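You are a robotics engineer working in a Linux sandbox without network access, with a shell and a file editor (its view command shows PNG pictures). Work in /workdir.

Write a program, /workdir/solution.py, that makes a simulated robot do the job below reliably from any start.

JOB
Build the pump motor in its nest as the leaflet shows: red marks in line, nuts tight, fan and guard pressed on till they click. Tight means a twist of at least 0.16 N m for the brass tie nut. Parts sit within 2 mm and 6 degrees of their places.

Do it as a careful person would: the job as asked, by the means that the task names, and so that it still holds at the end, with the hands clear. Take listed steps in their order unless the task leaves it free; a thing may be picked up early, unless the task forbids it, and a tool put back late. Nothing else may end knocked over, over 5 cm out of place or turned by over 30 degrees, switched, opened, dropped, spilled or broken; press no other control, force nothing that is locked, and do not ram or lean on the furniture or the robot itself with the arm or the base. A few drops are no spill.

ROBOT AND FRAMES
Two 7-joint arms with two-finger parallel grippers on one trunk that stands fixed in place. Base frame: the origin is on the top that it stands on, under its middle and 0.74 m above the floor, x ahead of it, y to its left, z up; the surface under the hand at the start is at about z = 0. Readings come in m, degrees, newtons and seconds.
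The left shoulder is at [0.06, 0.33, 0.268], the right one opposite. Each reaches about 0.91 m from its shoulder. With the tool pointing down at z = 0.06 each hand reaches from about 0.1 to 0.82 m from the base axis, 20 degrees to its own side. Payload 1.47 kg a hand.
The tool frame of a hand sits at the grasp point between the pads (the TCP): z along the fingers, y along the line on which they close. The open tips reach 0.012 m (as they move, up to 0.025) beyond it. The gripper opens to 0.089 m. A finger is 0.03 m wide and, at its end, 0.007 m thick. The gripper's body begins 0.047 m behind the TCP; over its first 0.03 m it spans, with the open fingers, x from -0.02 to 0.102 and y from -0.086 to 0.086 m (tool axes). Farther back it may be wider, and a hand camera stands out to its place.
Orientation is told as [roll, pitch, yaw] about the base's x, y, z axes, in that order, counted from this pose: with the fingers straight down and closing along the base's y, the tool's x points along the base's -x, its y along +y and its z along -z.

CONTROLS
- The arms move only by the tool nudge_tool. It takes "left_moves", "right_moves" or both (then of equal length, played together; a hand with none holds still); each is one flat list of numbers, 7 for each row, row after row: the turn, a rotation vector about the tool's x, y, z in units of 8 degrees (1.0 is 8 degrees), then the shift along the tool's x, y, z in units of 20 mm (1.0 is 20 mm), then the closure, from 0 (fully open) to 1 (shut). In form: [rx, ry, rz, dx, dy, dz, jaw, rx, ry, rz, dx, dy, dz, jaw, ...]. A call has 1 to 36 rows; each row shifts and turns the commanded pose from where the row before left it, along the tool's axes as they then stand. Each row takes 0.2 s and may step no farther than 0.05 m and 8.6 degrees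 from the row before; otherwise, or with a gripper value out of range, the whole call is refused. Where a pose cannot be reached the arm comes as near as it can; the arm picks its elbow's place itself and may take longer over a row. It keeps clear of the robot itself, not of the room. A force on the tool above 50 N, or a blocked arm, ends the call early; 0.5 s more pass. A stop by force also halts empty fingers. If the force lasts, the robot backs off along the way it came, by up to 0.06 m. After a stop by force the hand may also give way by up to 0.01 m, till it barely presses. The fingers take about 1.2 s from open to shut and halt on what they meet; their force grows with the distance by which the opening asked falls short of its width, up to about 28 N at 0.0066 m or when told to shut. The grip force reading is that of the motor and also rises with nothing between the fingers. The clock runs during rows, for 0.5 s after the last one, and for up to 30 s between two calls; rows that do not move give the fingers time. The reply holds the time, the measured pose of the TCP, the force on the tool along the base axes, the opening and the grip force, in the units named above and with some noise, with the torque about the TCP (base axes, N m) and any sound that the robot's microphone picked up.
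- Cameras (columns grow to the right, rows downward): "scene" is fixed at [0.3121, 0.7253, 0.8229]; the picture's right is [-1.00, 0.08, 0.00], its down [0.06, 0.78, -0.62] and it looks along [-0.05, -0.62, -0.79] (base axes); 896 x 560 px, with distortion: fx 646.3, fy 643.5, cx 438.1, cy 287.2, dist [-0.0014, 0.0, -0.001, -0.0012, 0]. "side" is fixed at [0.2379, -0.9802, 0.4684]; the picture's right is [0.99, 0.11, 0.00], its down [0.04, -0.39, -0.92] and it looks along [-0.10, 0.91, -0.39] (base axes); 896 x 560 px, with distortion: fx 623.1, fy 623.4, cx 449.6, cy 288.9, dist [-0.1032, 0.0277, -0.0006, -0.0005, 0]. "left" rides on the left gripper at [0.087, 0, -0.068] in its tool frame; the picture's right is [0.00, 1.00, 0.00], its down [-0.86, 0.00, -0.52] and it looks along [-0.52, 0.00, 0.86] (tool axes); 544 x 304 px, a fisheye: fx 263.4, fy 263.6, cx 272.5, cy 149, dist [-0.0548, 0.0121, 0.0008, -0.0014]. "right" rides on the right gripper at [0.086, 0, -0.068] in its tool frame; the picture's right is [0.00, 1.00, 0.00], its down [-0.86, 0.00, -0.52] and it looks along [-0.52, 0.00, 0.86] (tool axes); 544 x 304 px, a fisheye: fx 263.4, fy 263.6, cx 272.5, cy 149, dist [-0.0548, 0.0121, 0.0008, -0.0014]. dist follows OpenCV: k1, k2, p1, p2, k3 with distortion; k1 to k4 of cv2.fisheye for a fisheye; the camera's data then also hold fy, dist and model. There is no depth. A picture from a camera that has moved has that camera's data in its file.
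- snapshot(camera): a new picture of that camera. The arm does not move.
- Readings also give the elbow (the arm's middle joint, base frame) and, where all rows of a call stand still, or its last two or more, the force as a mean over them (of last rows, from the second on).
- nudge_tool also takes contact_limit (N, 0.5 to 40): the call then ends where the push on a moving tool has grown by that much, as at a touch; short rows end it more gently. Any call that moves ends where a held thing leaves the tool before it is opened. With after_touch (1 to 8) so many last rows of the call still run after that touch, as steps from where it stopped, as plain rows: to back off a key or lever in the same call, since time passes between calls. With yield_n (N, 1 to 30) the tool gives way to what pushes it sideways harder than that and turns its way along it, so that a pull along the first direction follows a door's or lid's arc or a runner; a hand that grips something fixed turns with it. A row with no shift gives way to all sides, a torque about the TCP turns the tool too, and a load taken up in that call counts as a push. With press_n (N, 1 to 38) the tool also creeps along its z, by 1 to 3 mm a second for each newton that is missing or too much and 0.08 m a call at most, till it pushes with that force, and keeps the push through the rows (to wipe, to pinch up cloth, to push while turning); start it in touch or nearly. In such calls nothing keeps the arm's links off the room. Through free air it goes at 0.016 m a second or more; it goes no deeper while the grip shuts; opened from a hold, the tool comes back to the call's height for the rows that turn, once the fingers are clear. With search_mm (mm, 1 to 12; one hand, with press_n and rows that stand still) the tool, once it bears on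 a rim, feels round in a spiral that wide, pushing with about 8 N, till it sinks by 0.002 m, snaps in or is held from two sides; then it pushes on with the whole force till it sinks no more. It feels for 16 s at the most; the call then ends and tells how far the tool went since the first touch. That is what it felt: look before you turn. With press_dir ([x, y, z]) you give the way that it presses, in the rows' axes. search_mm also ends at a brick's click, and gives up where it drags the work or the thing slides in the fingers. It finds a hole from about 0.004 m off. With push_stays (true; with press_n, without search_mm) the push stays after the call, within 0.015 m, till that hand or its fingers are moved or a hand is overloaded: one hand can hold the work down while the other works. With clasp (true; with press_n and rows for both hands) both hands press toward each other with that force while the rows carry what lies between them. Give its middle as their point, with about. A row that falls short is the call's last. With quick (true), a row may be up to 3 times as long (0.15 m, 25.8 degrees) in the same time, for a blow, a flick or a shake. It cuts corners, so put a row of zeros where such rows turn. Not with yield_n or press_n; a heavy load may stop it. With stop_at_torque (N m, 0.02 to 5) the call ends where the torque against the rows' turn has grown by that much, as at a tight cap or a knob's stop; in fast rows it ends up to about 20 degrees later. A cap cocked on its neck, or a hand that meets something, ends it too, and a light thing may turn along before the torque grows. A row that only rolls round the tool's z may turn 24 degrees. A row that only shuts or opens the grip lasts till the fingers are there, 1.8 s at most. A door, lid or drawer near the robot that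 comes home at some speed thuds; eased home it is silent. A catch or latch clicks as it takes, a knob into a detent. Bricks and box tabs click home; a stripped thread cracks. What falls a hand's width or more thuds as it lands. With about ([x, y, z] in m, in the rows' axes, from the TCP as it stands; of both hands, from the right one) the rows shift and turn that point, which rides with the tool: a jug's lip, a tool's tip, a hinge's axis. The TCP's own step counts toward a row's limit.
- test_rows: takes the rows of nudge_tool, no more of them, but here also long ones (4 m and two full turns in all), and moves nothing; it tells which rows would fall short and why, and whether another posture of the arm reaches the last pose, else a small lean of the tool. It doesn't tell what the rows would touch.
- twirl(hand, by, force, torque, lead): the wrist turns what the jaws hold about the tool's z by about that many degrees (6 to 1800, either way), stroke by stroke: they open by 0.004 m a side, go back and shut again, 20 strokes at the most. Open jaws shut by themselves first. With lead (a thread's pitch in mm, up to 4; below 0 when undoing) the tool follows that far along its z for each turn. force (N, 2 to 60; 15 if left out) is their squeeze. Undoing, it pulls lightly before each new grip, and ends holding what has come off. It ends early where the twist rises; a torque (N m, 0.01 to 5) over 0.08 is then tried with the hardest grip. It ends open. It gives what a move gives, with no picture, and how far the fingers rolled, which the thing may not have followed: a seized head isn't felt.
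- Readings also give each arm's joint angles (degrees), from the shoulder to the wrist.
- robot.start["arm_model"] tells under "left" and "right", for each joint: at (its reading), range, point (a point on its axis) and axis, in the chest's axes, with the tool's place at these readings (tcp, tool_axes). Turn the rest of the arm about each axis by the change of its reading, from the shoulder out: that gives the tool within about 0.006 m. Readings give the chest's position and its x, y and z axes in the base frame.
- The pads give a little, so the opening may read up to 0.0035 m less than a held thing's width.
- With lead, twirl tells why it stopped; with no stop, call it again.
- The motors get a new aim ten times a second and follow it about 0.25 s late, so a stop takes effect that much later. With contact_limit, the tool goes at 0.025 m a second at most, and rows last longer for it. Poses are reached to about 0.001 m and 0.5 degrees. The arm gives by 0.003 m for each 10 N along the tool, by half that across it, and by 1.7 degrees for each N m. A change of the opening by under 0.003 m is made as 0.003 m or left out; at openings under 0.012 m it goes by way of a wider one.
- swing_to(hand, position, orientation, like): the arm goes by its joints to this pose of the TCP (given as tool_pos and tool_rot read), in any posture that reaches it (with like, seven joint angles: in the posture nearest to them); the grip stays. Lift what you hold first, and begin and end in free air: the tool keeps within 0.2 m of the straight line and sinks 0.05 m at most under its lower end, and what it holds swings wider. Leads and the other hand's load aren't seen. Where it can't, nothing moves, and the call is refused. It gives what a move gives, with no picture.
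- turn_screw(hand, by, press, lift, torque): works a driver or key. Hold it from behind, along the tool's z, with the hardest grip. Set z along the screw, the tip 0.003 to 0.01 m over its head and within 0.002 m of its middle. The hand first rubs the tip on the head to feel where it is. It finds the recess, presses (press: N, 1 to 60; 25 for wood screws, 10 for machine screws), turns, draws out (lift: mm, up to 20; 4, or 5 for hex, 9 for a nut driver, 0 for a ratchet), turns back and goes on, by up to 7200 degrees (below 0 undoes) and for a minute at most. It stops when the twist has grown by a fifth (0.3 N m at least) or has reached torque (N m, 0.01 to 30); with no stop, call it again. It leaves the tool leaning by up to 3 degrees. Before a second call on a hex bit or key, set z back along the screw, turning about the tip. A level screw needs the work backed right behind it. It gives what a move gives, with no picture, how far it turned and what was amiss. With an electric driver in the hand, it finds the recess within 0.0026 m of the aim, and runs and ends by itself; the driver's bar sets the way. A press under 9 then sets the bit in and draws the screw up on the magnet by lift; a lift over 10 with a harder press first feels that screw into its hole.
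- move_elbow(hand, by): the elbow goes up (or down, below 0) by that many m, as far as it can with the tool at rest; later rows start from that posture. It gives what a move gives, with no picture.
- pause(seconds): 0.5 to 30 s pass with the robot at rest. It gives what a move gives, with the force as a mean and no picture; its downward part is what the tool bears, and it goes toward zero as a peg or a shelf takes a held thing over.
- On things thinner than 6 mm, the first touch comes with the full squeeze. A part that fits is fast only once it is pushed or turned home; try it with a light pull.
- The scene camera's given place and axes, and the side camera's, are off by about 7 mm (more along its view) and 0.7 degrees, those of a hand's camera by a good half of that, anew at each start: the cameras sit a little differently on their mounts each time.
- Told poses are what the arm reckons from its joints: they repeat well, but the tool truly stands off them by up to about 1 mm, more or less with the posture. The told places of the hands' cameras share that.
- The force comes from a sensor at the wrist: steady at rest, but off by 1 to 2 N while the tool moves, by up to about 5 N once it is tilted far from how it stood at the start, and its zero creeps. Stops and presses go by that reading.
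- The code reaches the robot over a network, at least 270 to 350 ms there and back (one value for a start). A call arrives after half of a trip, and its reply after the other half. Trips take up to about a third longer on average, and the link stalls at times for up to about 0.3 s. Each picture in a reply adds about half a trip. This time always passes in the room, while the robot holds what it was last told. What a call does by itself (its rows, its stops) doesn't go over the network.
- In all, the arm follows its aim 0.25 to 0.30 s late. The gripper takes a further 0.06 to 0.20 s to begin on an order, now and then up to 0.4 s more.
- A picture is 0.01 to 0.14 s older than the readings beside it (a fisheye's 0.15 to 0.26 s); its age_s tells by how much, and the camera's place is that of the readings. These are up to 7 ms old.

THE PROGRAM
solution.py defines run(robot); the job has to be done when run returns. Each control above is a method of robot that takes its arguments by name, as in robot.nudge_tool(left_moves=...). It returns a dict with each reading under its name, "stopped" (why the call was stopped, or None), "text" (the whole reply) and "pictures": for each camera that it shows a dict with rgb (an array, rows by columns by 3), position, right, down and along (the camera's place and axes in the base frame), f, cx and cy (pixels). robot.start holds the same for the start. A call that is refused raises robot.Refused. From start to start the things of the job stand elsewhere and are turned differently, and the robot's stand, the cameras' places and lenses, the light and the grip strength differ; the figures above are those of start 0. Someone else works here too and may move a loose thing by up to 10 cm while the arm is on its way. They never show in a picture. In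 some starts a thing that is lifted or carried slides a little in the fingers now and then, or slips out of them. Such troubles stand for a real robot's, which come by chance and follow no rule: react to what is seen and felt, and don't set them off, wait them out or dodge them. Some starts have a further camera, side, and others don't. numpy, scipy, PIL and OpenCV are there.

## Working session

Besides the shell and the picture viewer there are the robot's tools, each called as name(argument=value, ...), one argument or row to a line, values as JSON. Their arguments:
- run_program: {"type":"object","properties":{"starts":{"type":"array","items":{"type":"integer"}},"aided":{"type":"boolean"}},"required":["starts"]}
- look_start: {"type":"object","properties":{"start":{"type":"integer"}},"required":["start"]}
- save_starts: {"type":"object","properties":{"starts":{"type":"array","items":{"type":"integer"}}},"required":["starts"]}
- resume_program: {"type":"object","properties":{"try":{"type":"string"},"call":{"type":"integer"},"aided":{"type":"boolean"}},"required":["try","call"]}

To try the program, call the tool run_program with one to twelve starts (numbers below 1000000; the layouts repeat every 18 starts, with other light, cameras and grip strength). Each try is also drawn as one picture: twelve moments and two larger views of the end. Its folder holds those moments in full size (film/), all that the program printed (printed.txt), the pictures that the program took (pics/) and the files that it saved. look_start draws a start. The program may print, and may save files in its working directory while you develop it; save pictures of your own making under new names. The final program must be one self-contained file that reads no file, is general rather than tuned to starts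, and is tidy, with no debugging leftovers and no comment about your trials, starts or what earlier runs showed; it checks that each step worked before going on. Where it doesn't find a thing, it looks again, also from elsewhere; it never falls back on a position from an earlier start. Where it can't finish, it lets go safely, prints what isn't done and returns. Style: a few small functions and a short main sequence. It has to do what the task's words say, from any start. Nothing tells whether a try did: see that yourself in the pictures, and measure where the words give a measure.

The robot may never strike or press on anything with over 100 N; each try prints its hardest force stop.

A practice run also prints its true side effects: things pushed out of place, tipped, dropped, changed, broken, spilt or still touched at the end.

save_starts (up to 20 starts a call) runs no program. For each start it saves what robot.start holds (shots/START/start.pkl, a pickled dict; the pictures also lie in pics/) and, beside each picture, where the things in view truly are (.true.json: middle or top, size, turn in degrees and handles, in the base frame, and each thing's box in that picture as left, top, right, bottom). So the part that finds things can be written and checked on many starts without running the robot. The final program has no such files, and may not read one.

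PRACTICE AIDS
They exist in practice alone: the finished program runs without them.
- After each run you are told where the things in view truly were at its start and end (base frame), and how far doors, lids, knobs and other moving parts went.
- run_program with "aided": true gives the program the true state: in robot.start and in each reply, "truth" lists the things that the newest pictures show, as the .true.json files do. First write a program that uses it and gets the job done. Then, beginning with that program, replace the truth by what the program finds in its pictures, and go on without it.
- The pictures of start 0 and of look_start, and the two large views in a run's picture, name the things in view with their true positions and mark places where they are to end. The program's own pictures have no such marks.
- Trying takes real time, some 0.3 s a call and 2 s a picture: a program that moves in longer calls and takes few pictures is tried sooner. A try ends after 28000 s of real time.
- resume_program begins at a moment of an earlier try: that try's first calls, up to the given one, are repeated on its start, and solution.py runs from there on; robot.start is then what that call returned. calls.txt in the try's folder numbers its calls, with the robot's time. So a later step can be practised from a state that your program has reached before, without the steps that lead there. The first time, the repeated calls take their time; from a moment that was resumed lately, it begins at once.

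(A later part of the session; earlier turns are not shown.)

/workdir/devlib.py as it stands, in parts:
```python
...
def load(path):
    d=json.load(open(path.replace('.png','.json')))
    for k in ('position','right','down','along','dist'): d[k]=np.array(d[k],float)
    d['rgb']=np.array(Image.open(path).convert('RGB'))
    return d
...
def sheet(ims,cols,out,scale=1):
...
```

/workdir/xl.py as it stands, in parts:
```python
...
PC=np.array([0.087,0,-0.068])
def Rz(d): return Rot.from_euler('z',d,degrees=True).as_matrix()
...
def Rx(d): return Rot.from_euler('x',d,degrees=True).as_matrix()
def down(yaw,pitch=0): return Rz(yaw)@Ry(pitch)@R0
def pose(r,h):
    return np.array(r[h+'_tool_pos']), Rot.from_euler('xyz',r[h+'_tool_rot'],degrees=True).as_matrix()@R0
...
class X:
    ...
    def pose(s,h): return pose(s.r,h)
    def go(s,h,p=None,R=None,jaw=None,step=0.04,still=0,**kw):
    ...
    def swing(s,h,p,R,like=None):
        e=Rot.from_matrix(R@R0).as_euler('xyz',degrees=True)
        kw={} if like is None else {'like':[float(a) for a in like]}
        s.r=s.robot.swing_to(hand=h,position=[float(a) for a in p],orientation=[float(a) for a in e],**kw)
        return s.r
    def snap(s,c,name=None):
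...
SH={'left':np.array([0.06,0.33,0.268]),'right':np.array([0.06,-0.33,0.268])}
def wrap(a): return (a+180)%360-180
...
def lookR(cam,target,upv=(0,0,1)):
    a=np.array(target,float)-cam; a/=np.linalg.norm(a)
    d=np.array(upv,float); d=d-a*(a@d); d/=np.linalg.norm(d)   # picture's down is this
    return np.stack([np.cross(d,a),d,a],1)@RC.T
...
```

```bash
cd /workdir; grep -v "^  go" runs/005_start0/printed.txt | cut -c1-200; python3 -c "
from devlib import *
d='runs/005_start0/my/'
sheet([load(d+n+'.png')['rgb'] for n in 'g_180_0 g_90_0 g_90_0.5 g_90_1 near_0 near_0.3 near_0.6 near_0.8 near_1 own_90_0 own_90_0.5 own_90_1'.split()],3,'v/a.png',1.2)
sheet([load(d+n+'.png')['rgb'] for n in 'sc180 sc90'.split()],2,'v/b.png')"
```

```text
sw 3.8 4.5 [0.2999, -0.35, 0.33] [-0.3, 0.1, 179.9] [-4.7, -47.3, -0.2, 138.3, 0.1, 88.9, -4.8] 0.0888 0.0 [0.0, 0.2, -0.1] None
clock: 3.8
left_tool_pos: [0.3521, 0.172, 0.3555]
left_tool_rot: [0.1, -0.1, 0.0]
left_wrist_force: [0.1, -0.1, -0.2]
left_moment: [0.02, 0.01, 0.01]
left_finger_gap: 0.0888
left_gripper_force: 0.1
left_joint angles: [52.6, -29.8, -17.6, 122.3, -8.8, 86.4, -142.3]
left_elbow: [0.0109, 0.4212, 0.547]
right_tool_pos: [0.2999, -0.35, 0.33]
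right_tool_rot: [-0.3, 0.1, 179.9]
right_wrist_force: [0.0, 0.2, -0.1]
right_moment: [-0.02, 0.0, 0.0]
right_finger_gap: 0.0888
right_gripper_force: 0.0
right_joint angles: [-4.7, -47.3, -0.2, 138.3, 0.1, 88.9, -4.8]
right_elbow: [-0.1189, -0.3148, 0.505]
chest position: [-0.0001, 0.0, 0.2679]
chest axes: [[1.0, 0.0, 0.0], [0.0, 1.0, 0.0], [0.0, 0.0, 1.0]]
sw 8.7 8.5 [0.2802, 0.0502, 0.2995] [0.0, -0.1, -179.9] [48.0, -24.0, 3.1, 128.4, 1.4, 75.5, 50.6] 0.0888 0.0 [-0.1, 0.0, 0.0] None
every row is in reach
look 12.7 14.7 [0.2799, -0.118, 0.4031] [-0.3, -60.8, 90.3] [-16.3, -54.1, 8.3, 147.9, 66.4, 98.3, 80.4] 0.0888 0.0 [0.0, -0.2, 0.3] None
y 14.2 16.3 [0.2803, 0.0503, 0.3007] [0.0, -0.1, -180.0] [48.0, -24.0, 3.1, 128.3, 1.4, 75.7, 50.5] 0.0888 0.0 [-0.2, 0.1, -0.1] None
j0 16.5 19.0 [0.2803, 0.0504, 0.3006] [0.0, -0.1, -180.0] [48.0, -24.0, 3.1, 128.3, 1.4, 75.7, 50.5] 0.0888 0.0 [-0.1, 0.1, -0.1] None
y 22.6 29.6 [0.2799, 0.0499, 0.3003] [-0.1, 0.0, 90.2] [63.5, -24.4, -9.6, 128.4, -4.2, 75.6, -34.0] 0.0888 0.0 [-0.1, 0.1, 0.0] None
j0 24.9 32.5 [0.28, 0.0499, 0.3003] [-0.1, 0.0, 90.2] [63.5, -24.4, -9.6, 128.4, -4.2, 75.6, -34.0] 0.0888 0.1 [-0.1, 0.2, 0.1] None
j0.5 29.1 39.5 [0.28, 0.0499, 0.3003] [-0.1, 0.0, 90.2] [63.5, -24.4, -9.6, 128.4, -4.2, 75.6, -34.0] 0.0448 0.0 [-0.2, 0.1, -0.1] None
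j1 33.2 46.5 [0.28, 0.0499, 0.3003] [-0.1, 0.0, 90.2] [63.5, -24.4, -9.6, 128.4, -4.2, 75.6, -34.0] 0.0 22.5 [-0.1, 0.1, -0.1] None
j0 40.5 59.4 [0.2795, -0.0491, 0.3488] [0.0, 0.1, 89.8] [65.6, -7.9, -5.2, 105.7, -0.7, 82.1, -29.7] 0.0888 0.2 [-0.3, 6.0, -1.5] None
j0.3 44.0 65.4 [0.2795, -0.0491, 0.3485] [0.0, 0.3, 89.8] [65.6, -8.1, -5.3, 105.9, -0.6, 81.8, -29.7] 0.062 0.0 [-0.5, 5.6, -1.8] None
j0.6 47.6 69.7 [0.2795, -0.0491, 0.3485] [0.0, 0.2, 89.8] [65.6, -8.0, -5.2, 105.8, -0.6, 82.0, -29.7] 0.036 0.0 [-0.5, 6.1, -1.6] None
j0.8 50.9 75.6 [0.2795, -0.0492, 0.3483] [0.0, 0.4, 89.8] [65.6, -8.1, -5.3, 106.0, -0.5, 81.7, -29.8] 0.018 0.0 [-0.5, 5.5, -1.7] None
j1 54.2 80.0 [0.2795, -0.049, 0.3486] [0.0, 0.2, 89.8] [65.5, -8.0, -5.2, 105.8, -0.6, 82.0, -29.7] 0.0 22.9 [-0.4, 5.9, -1.6] None
sw 61.0 87.4 [0.2998, -0.4507, 0.2997] [0.1, -0.1, -179.8] [-27.6, -42.2, 0.7, 140.6, 0.4, 81.5, -27.3] 0.0888 0.2 [-0.3, 0.0, 0.0] None
sw 64.1 92.2 [0.2997, 0.5502, 0.1994] [0.3, 0.2, 179.9] [-41.0, -26.7, -1.7, 147.2, -0.5, 59.6, -42.3] 0.0888 0.0 [0.2, 0.0, 0.2] None
j0 66.9 95.6 [0.2995, 0.5502, 0.0352] [-0.4, -0.2, 179.9] [-39.6, -2.7, -3.0, 158.7, -1.3, 23.9, -41.5] 0.0888 0.1 [-0.3, 0.4, 0.4] None
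  touch 70.6 100.0 [0.2992, 0.5508, 0.0127] [-0.3, -0.2, 179.9] [-39.5, 2.5, -3.1, 158.6, -0.6, 18.8, -42.1] 0.0888 0.0 [-0.4, 0.0, 0.9] stopped in row 14 (left hand): the force on the tool changed by
clock: 70.6
left_tool_pos: [0.2992, 0.5508, 0.0127]
left_tool_rot: [-0.3, -0.2, 179.9]
left_wrist_force: [-0.4, 0.0, 0.9]
left_moment: [-0.02, -0.03, -0.01]
left_finger_gap: 0.0888
left_gripper_force: 0.0
left_joint angles: [-39.5, 2.5, -3.1, 158.6, -0.6, 18.8, -42.1]
left_elbow: [0.1089, 0.374, 0.5581]
right_tool_pos: [0.3002, -0.4503, 0.3]
right_tool_rot: [0.1, 0.0, -179.9]
right_wrist_force: [-0.3, 0.1, 0.1]
right_moment: [-0.01, -0.03, 0.0]
right_finger_gap: 0.0888
right_gripper_force: 0.1
right_joint angles: [-27.5, -42.2, 0.8, 140.6, 0.4, 81.5, -27.2]
right_elbow: [-0.08, -0.2559, 0.5199]
left joints allow a turn about the tool's z of: [130.0, -220.0]
chest position: [-0.0001, 0.0, 0.2679]
chest axes: [[1.0, 0.0, 0.0], [0.0, 1.0, 0.0], [0.0, 0.0, 1.0]]
stopped in row 14 (left hand): the force on the tool changed by as much as was asked; the commanded pose now lies on the row's line, as far along as the tool got
j0.15 72.5 101.3 [0.3003, 0.5497, 0.0348] [-0.2, 0.2, -179.7] [-39.3, -2.6, -3.2, 158.8, -0.4, 23.5, -41.8] 0.076 0.1 [-0.1, 0.1, -0.2] None
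  touch 75.5 105.4 [0.3003, 0.5496, 0.0172] [-0.2, 0.2, -179.7] [-39.1, 1.4, -3.3, 158.8, 0.3, 19.5, -42.4] 0.076 0.0 [0.1, 0.3, 0.7] stopped in row 11 (left hand): the force on the tool changed by as
j0.3 77.4 106.8 [0.2999, 0.5502, 0.0349] [0.3, -0.3, 179.8] [-39.1, -2.4, -3.5, 158.2, -0.4, 24.5, -42.5] 0.062 0.0 [0.0, -0.2, -0.2] None
  touch 80.1 108.7 [0.3002, 0.5503, 0.0209] [0.2, -0.3, 179.8] [-38.9, 0.8, -3.6, 158.2, 0.1, 21.3, -42.7] 0.062 0.1 [-0.2, -0.2, 0.7] stopped in row 9 (left hand): the force on the tool changed by as
j0.45 82.1 111.8 [0.3, 0.5501, 0.0352] [-0.2, 0.2, 179.8] [-38.9, -2.7, -3.7, 158.8, -0.4, 23.6, -42.4] 0.0488 0.0 [-0.2, 0.0, -0.2] None
  touch 84.6 113.6 [0.2997, 0.55, 0.0231] [-0.2, 0.2, 179.8] [-38.8, 0.0, -3.8, 158.9, 0.1, 20.9, -42.7] 0.0488 0.0 [0.2, 0.6, 0.6] stopped in row 8 (left hand): the force on the tool changed by as mu
j0.6 86.5 115.1 [0.2998, 0.55, 0.0352] [0.2, -0.2, -179.7] [-38.8, -2.5, -3.8, 158.3, -0.5, 24.5, -41.8] 0.036 0.0 [-0.3, 0.4, 0.1] None
  touch 88.9 118.6 [0.2997, 0.5498, 0.0246] [0.2, -0.2, -179.7] [-38.7, -0.2, -3.8, 158.4, -0.1, 22.1, -42.1] 0.036 0.2 [-0.5, -0.3, 0.9] stopped in row 8 (left hand): the force on the tool changed by
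j0.7 90.8 120.9 [0.3004, 0.5505, 0.0345] [-0.2, 0.2, 179.9] [-38.7, -2.5, -3.9, 158.7, -0.5, 23.5, -42.3] 0.0268 0.1 [-0.2, 0.2, -0.2] None
  touch 93.2 122.4 [0.3005, 0.5506, 0.0254] [-0.2, 0.2, 179.9] [-38.5, -0.3, -4.0, 158.6, -0.1, 21.5, -42.6] 0.0268 0.3 [0.2, 0.2, 0.6] stopped in row 7 (left hand): the force on the tool changed by a
j0.8 95.1 125.1 [0.3002, 0.5497, 0.0347] [0.3, 0.1, 179.9] [-38.5, -2.4, -4.1, 158.4, 0.4, 24.1, -43.1] 0.018 0.0 [-0.1, 0.1, -0.1] None
  touch 97.3 127.6 [0.2998, 0.5495, 0.0253] [0.3, 0.1, 179.9] [-38.4, -0.4, -4.2, 158.5, 0.8, 22.0, -43.4] 0.018 0.0 [0.2, -0.1, 0.4] stopped in row 7 (left hand): the force on the tool changed by as 
j0.9 99.2 129.0 [0.2998, 0.5499, 0.0348] [-0.2, -0.3, -179.6] [-38.4, -2.5, -4.1, 158.5, -1.4, 24.2, -40.9] 0.008 0.0 [0.2, 0.5, 0.0] None
  touch 101.5 131.7 [0.2998, 0.55, 0.0251] [-0.2, -0.3, -179.6] [-38.3, -0.3, -4.2, 158.5, -1.0, 22.0, -41.2] 0.008 0.1 [-0.5, -0.2, 1.1] stopped in row 7 (left hand): the force on the tool changed by
j1 103.4 133.1 [0.2997, 0.55, 0.035] [-0.1, 0.2, 179.9] [-38.3, -2.7, -4.4, 158.8, -0.5, 23.7, -42.3] 0.0 22.3 [-0.1, 0.0, -0.3] None
  touch 105.8 135.0 [0.3006, 0.5501, 0.0244] [-0.1, 0.1, 179.8] [-38.1, -0.2, -4.4, 158.7, 0.0, 21.3, -42.6] 0.0 22.7 [0.3, -0.2, 0.6] stopped in row 8 (left hand): the force on the tool changed by as
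```

View /workdir/v/a.png

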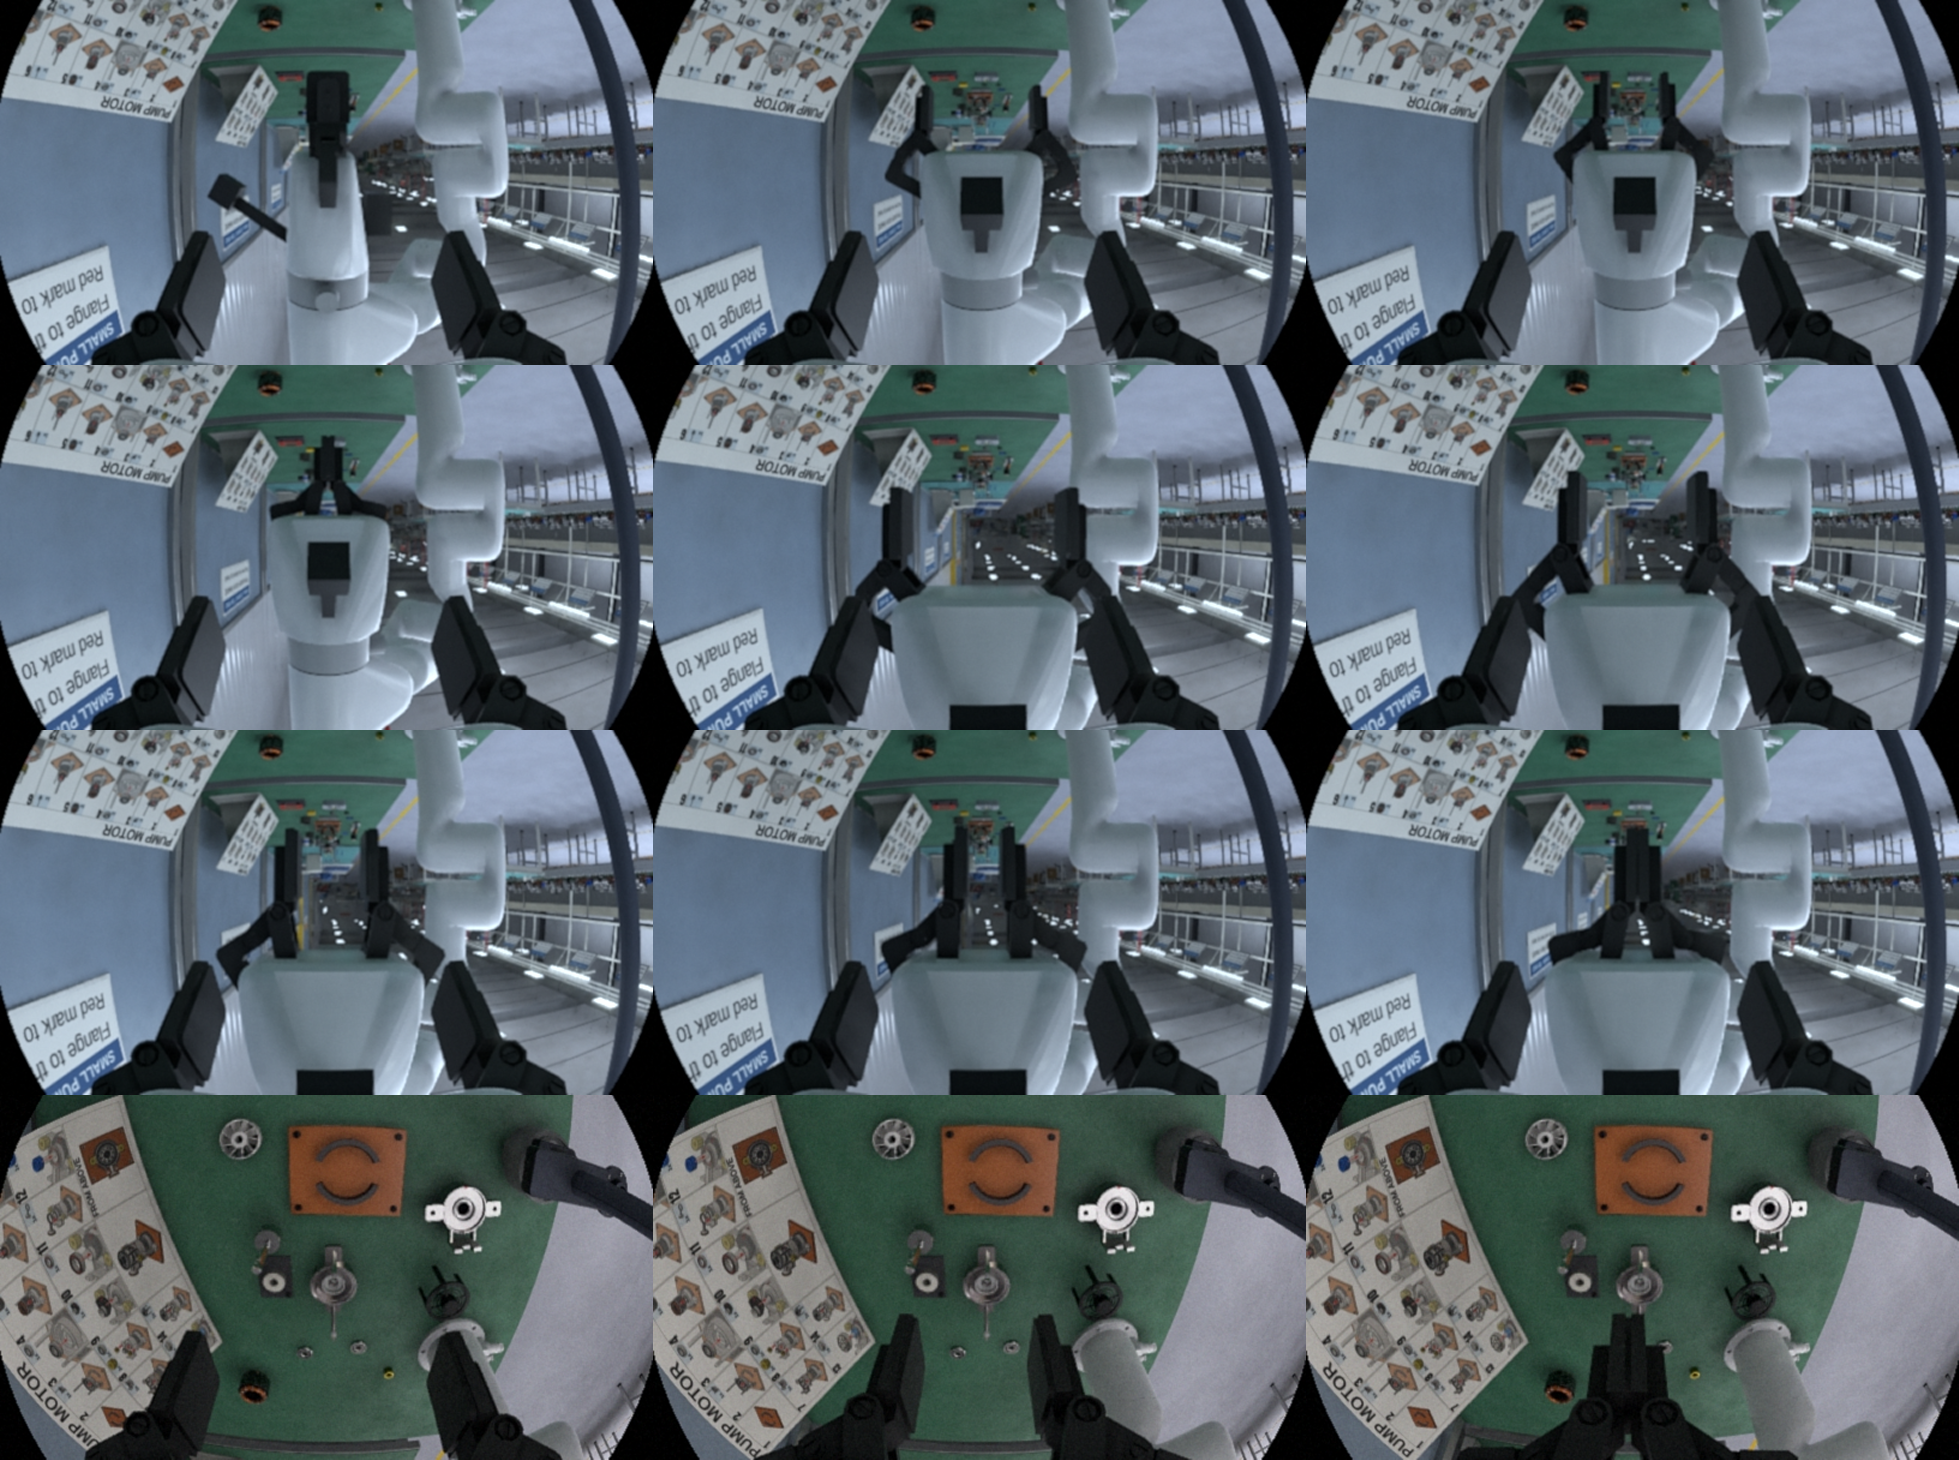

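View /workdir/v/b.png

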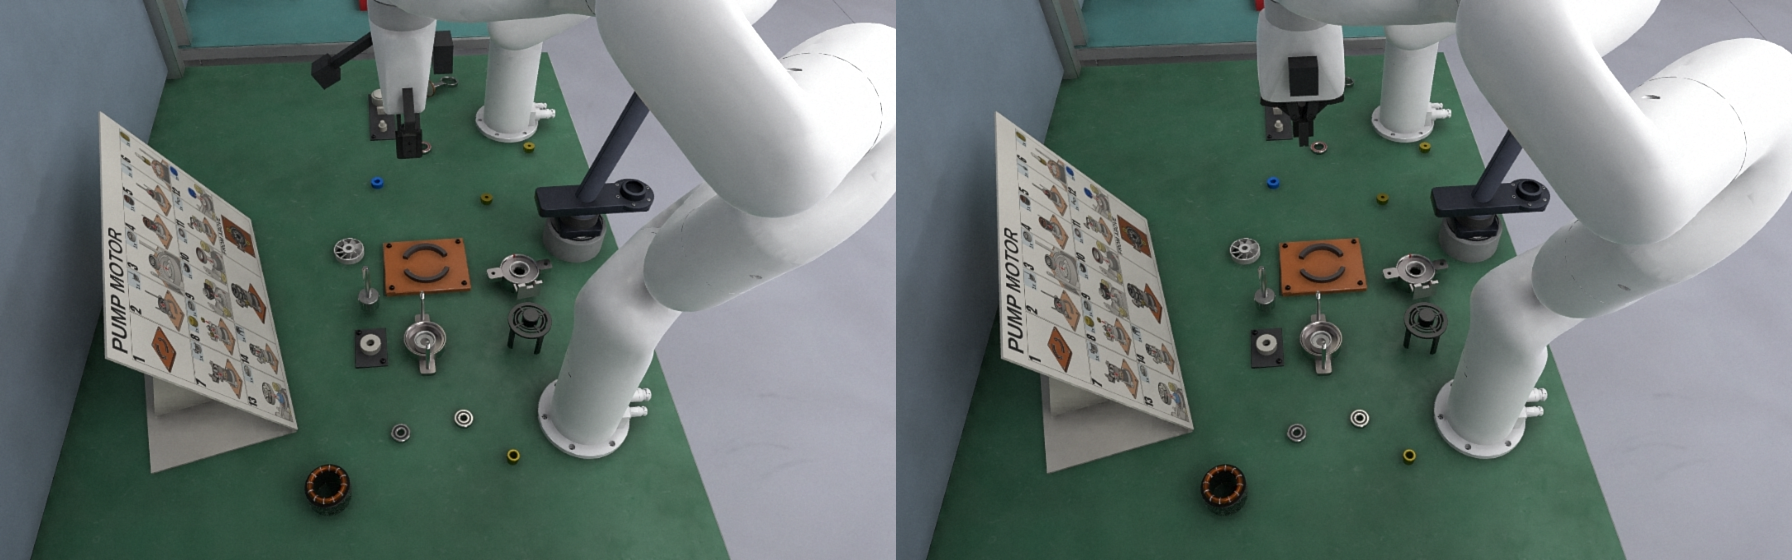

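```bash
cd /workdir; python3 - <<'E'
import pickle,numpy as np,json
from xl import *
for s in range(18):
    S=pickle.load(open(f'shots/{s}/start.pkl','rb'))
    T=json.load(open(f'shots/{s}/pics/000_scene.true.json'))['things']
    for c in ('side','scene'):
        c_=S['pictures'][c]; p=c_['position']+0.13*c_['along']
        for h in SH:
            d=p-SH[h]; w=np.hypot(np.hypot(d[0],d[1])-0.076,d[2]+0.2467)
            if w<0.66: print(s,c,c_['position'],c_['along'],c_['f'],h,round(w,3),[t['name'].split()[-1] for t in T if 0.2<np.linalg.norm((np.array(t['centre'])-SH[h])[:2])<0.68])
E
```

```text
0 side [ 0.2379 -0.9802  0.4684] [-0.0991  0.9144 -0.3925] 623.1 right 0.623 ['shield', 'bearing', 'rotor', 'crankcase', 'eccentric', 'collar', 'nut', 'fan', 'guard']
4 side [ 0.4658 -0.7976  0.4048] [-0.3736  0.8648 -0.3355] 683.9 right 0.546 ['bearing', 'stator', 'crankcase', 'eccentric', 'bearing', 'rod', 'nut', 'nut', 'guard', 'leaflet']
5 side [-0.5517 -0.2323  0.4674] [ 0.7815  0.4749 -0.4046] 657.1 right 0.604 ['crankcase', 'rod', 'collar', 'nut', 'fan', 'leaflet']
16 side [-0.6628  0.1166  0.3476] [ 0.9305 -0.2667 -0.2512] 693.5 left 0.646 ['shield', 'bearing', 'bearing', 'rotor', 'spacer', 'eccentric', 'nut', 'fan', 'guard', 'leaflet']
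```

```bash
cd /workdir; cat >> xl.py <<'E'
def tipz(g): return 0.0253-0.057+np.sqrt(0.057**2-(g/2-0.0085)**2)
def jawof(g): return float(np.clip(1-g/0.089,0,1))
def bearing(h,p): d=np.array(p)-SH[h]; return np.degrees(np.arctan2(d[1],d[0]))
E
cat > solution.py <<'E'
import sys; sys.path.insert(0,'/workdir')
from xl import *
# start: list of (name, index, hand, grip yaw offset from part yaw or None, width, tip height, height of middle)
JOBS={7:[('shield',0,'left',90,0.062,0.004,0.02),('stator',0,'left',None,0.056,0.028,0.02),('black',0,'left',None,0.026,0.003,0.004)],
      8:[('fan',0,'right',None,0.049,0.006,0.007),('guard',0,'left',None,0.018,0.057,0.035),('spacer',0,'left',None,0.016,0.007,0.007)],
      14:[('red',0,'right',None,0.032,0.003,0.004),('rod',0,'right',0,0.008,0.003,0.01),('collar',0,'right',None,0.022,0.004,0.005)],
      15:[('rotor',0,'left',None,0.01,0.08,0.04)],
      12:[('crank',0,'right',90,0.08,0.018,0.02),('nut',1,'left',None,0.021,0.007,0.007)],
      9:[('eccentric',0,'right',None,0.018,0.009,0.008)],
      6:[('crank',0,'right',None,None,0,0.02)],
}
def run(robot):
    x=X(robot); n=int(os.getcwd().split('start')[-1]); T=list(x.truth)
    park={'left':[0.15,0.6,0.35],'right':[0.15,-0.6,0.35]}
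    for h in park: x.to(h,park[h],bearing(h,park[h])+180)
    for name,k,h,off,w,tz,mid in JOBS[n]:
        if w is None: continue
        o='left' if h=='right' else 'right'
        t=[t for t in T if name in t['name']][k]; c=np.array(t['centre']); c[2]=0; top=t['foot_top_z'][1]
        b=bearing(h,c); yaw=b+180 if off is None else t['yaw']+off
        if abs(wrap(yaw-b-180))>90: yaw+=180
        print(name,c,yaw,t)
        x.to(h,c+[0,0,0.3],yaw)
        for i,(dy,pitch) in enumerate([(0,15),(-70,15),(70,15)]):
            R=down(yaw+dy,pitch); cam=c+[0,0,top+0.125]+Rz(yaw+dy)@[-0.005,0,0]
            x.go(h,cam-R@PC,R); x.snap(h,f'{name}_top{i}')
        x.go(h,c+[0,0,top+0.05],down(yaw),jaw=jawof(w+0.012),still=3); x.snap(h,f'{name}_pre')
        z=tz+tipz(w)
        x.go(h,c+[0,0,z],down(yaw),step=0.01,contact_limit=4)
        x.go(h,jaw=1,still=5); print(' grip',x.r[h+'_finger_gap'],x.r[h+'_gripper_force'],x.r[h+'_wrist_force'],x.r[h+'_tool_pos'])
        p0,Rg=x.pose(h)
        x.go(h,c+[0,0,0.3],still=3); x.snap(h,f'{name}_held'); print(' weight',x.r[h+'_wrist_force'],x.r[h+'_finger_gap'])
        s=1 if h=='left' else -1
        P=np.array([0.27,0.05*s,0.30]); dz=z-mid
        x.to(h,P+[0,0,dz],-90*s)
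        D=0.11 if t['size'][1]>0.06 or name=='rotor' else 0.08
        cam=P+[0,-s*D,0]; R=lookR(cam,P-[0,0,D*0.2],(0,0,-1))
        x.swing(o,cam-R@PC+[0,-0.12*s,0],R); x.go(o,cam-R@PC,R,contact_limit=4)
        for i,(dy,tilt) in enumerate([(0,0),(0,-20),(0,35),(0,60),(-45,35),(-90,35),(-90,0),(0,0),(45,0),(90,0)]):
            R=Rx(-s*tilt)@down(-90*s+dy)
            x.go(h,P-R@[0,0,dz],R); x.snap(o,f'{name}_show{i}'); print('  ',i,x.r[h+'_wrist_force'],x.r[o+'_wrist_force'])
        x.go(o,x.pose(o)[0]+[0,-0.12*s,0])
        x.to(o,park[o],bearing(o,park[o])+180)
        x.to(h,c+[0,0,0.3],yaw); x.go(h,p0+[0,0,0.01],Rg); x.go(h,p0,Rg,contact_limit=3); x.go(h,jaw=jawof(w+0.012),still=4); x.go(h,c+[0,0,0.3],jaw=jawof(w+0.012)); x.go(h,jaw=0)
        x.to(h,park[h],bearing(h,park[h])+180)
E
```

```text
(no output)
```

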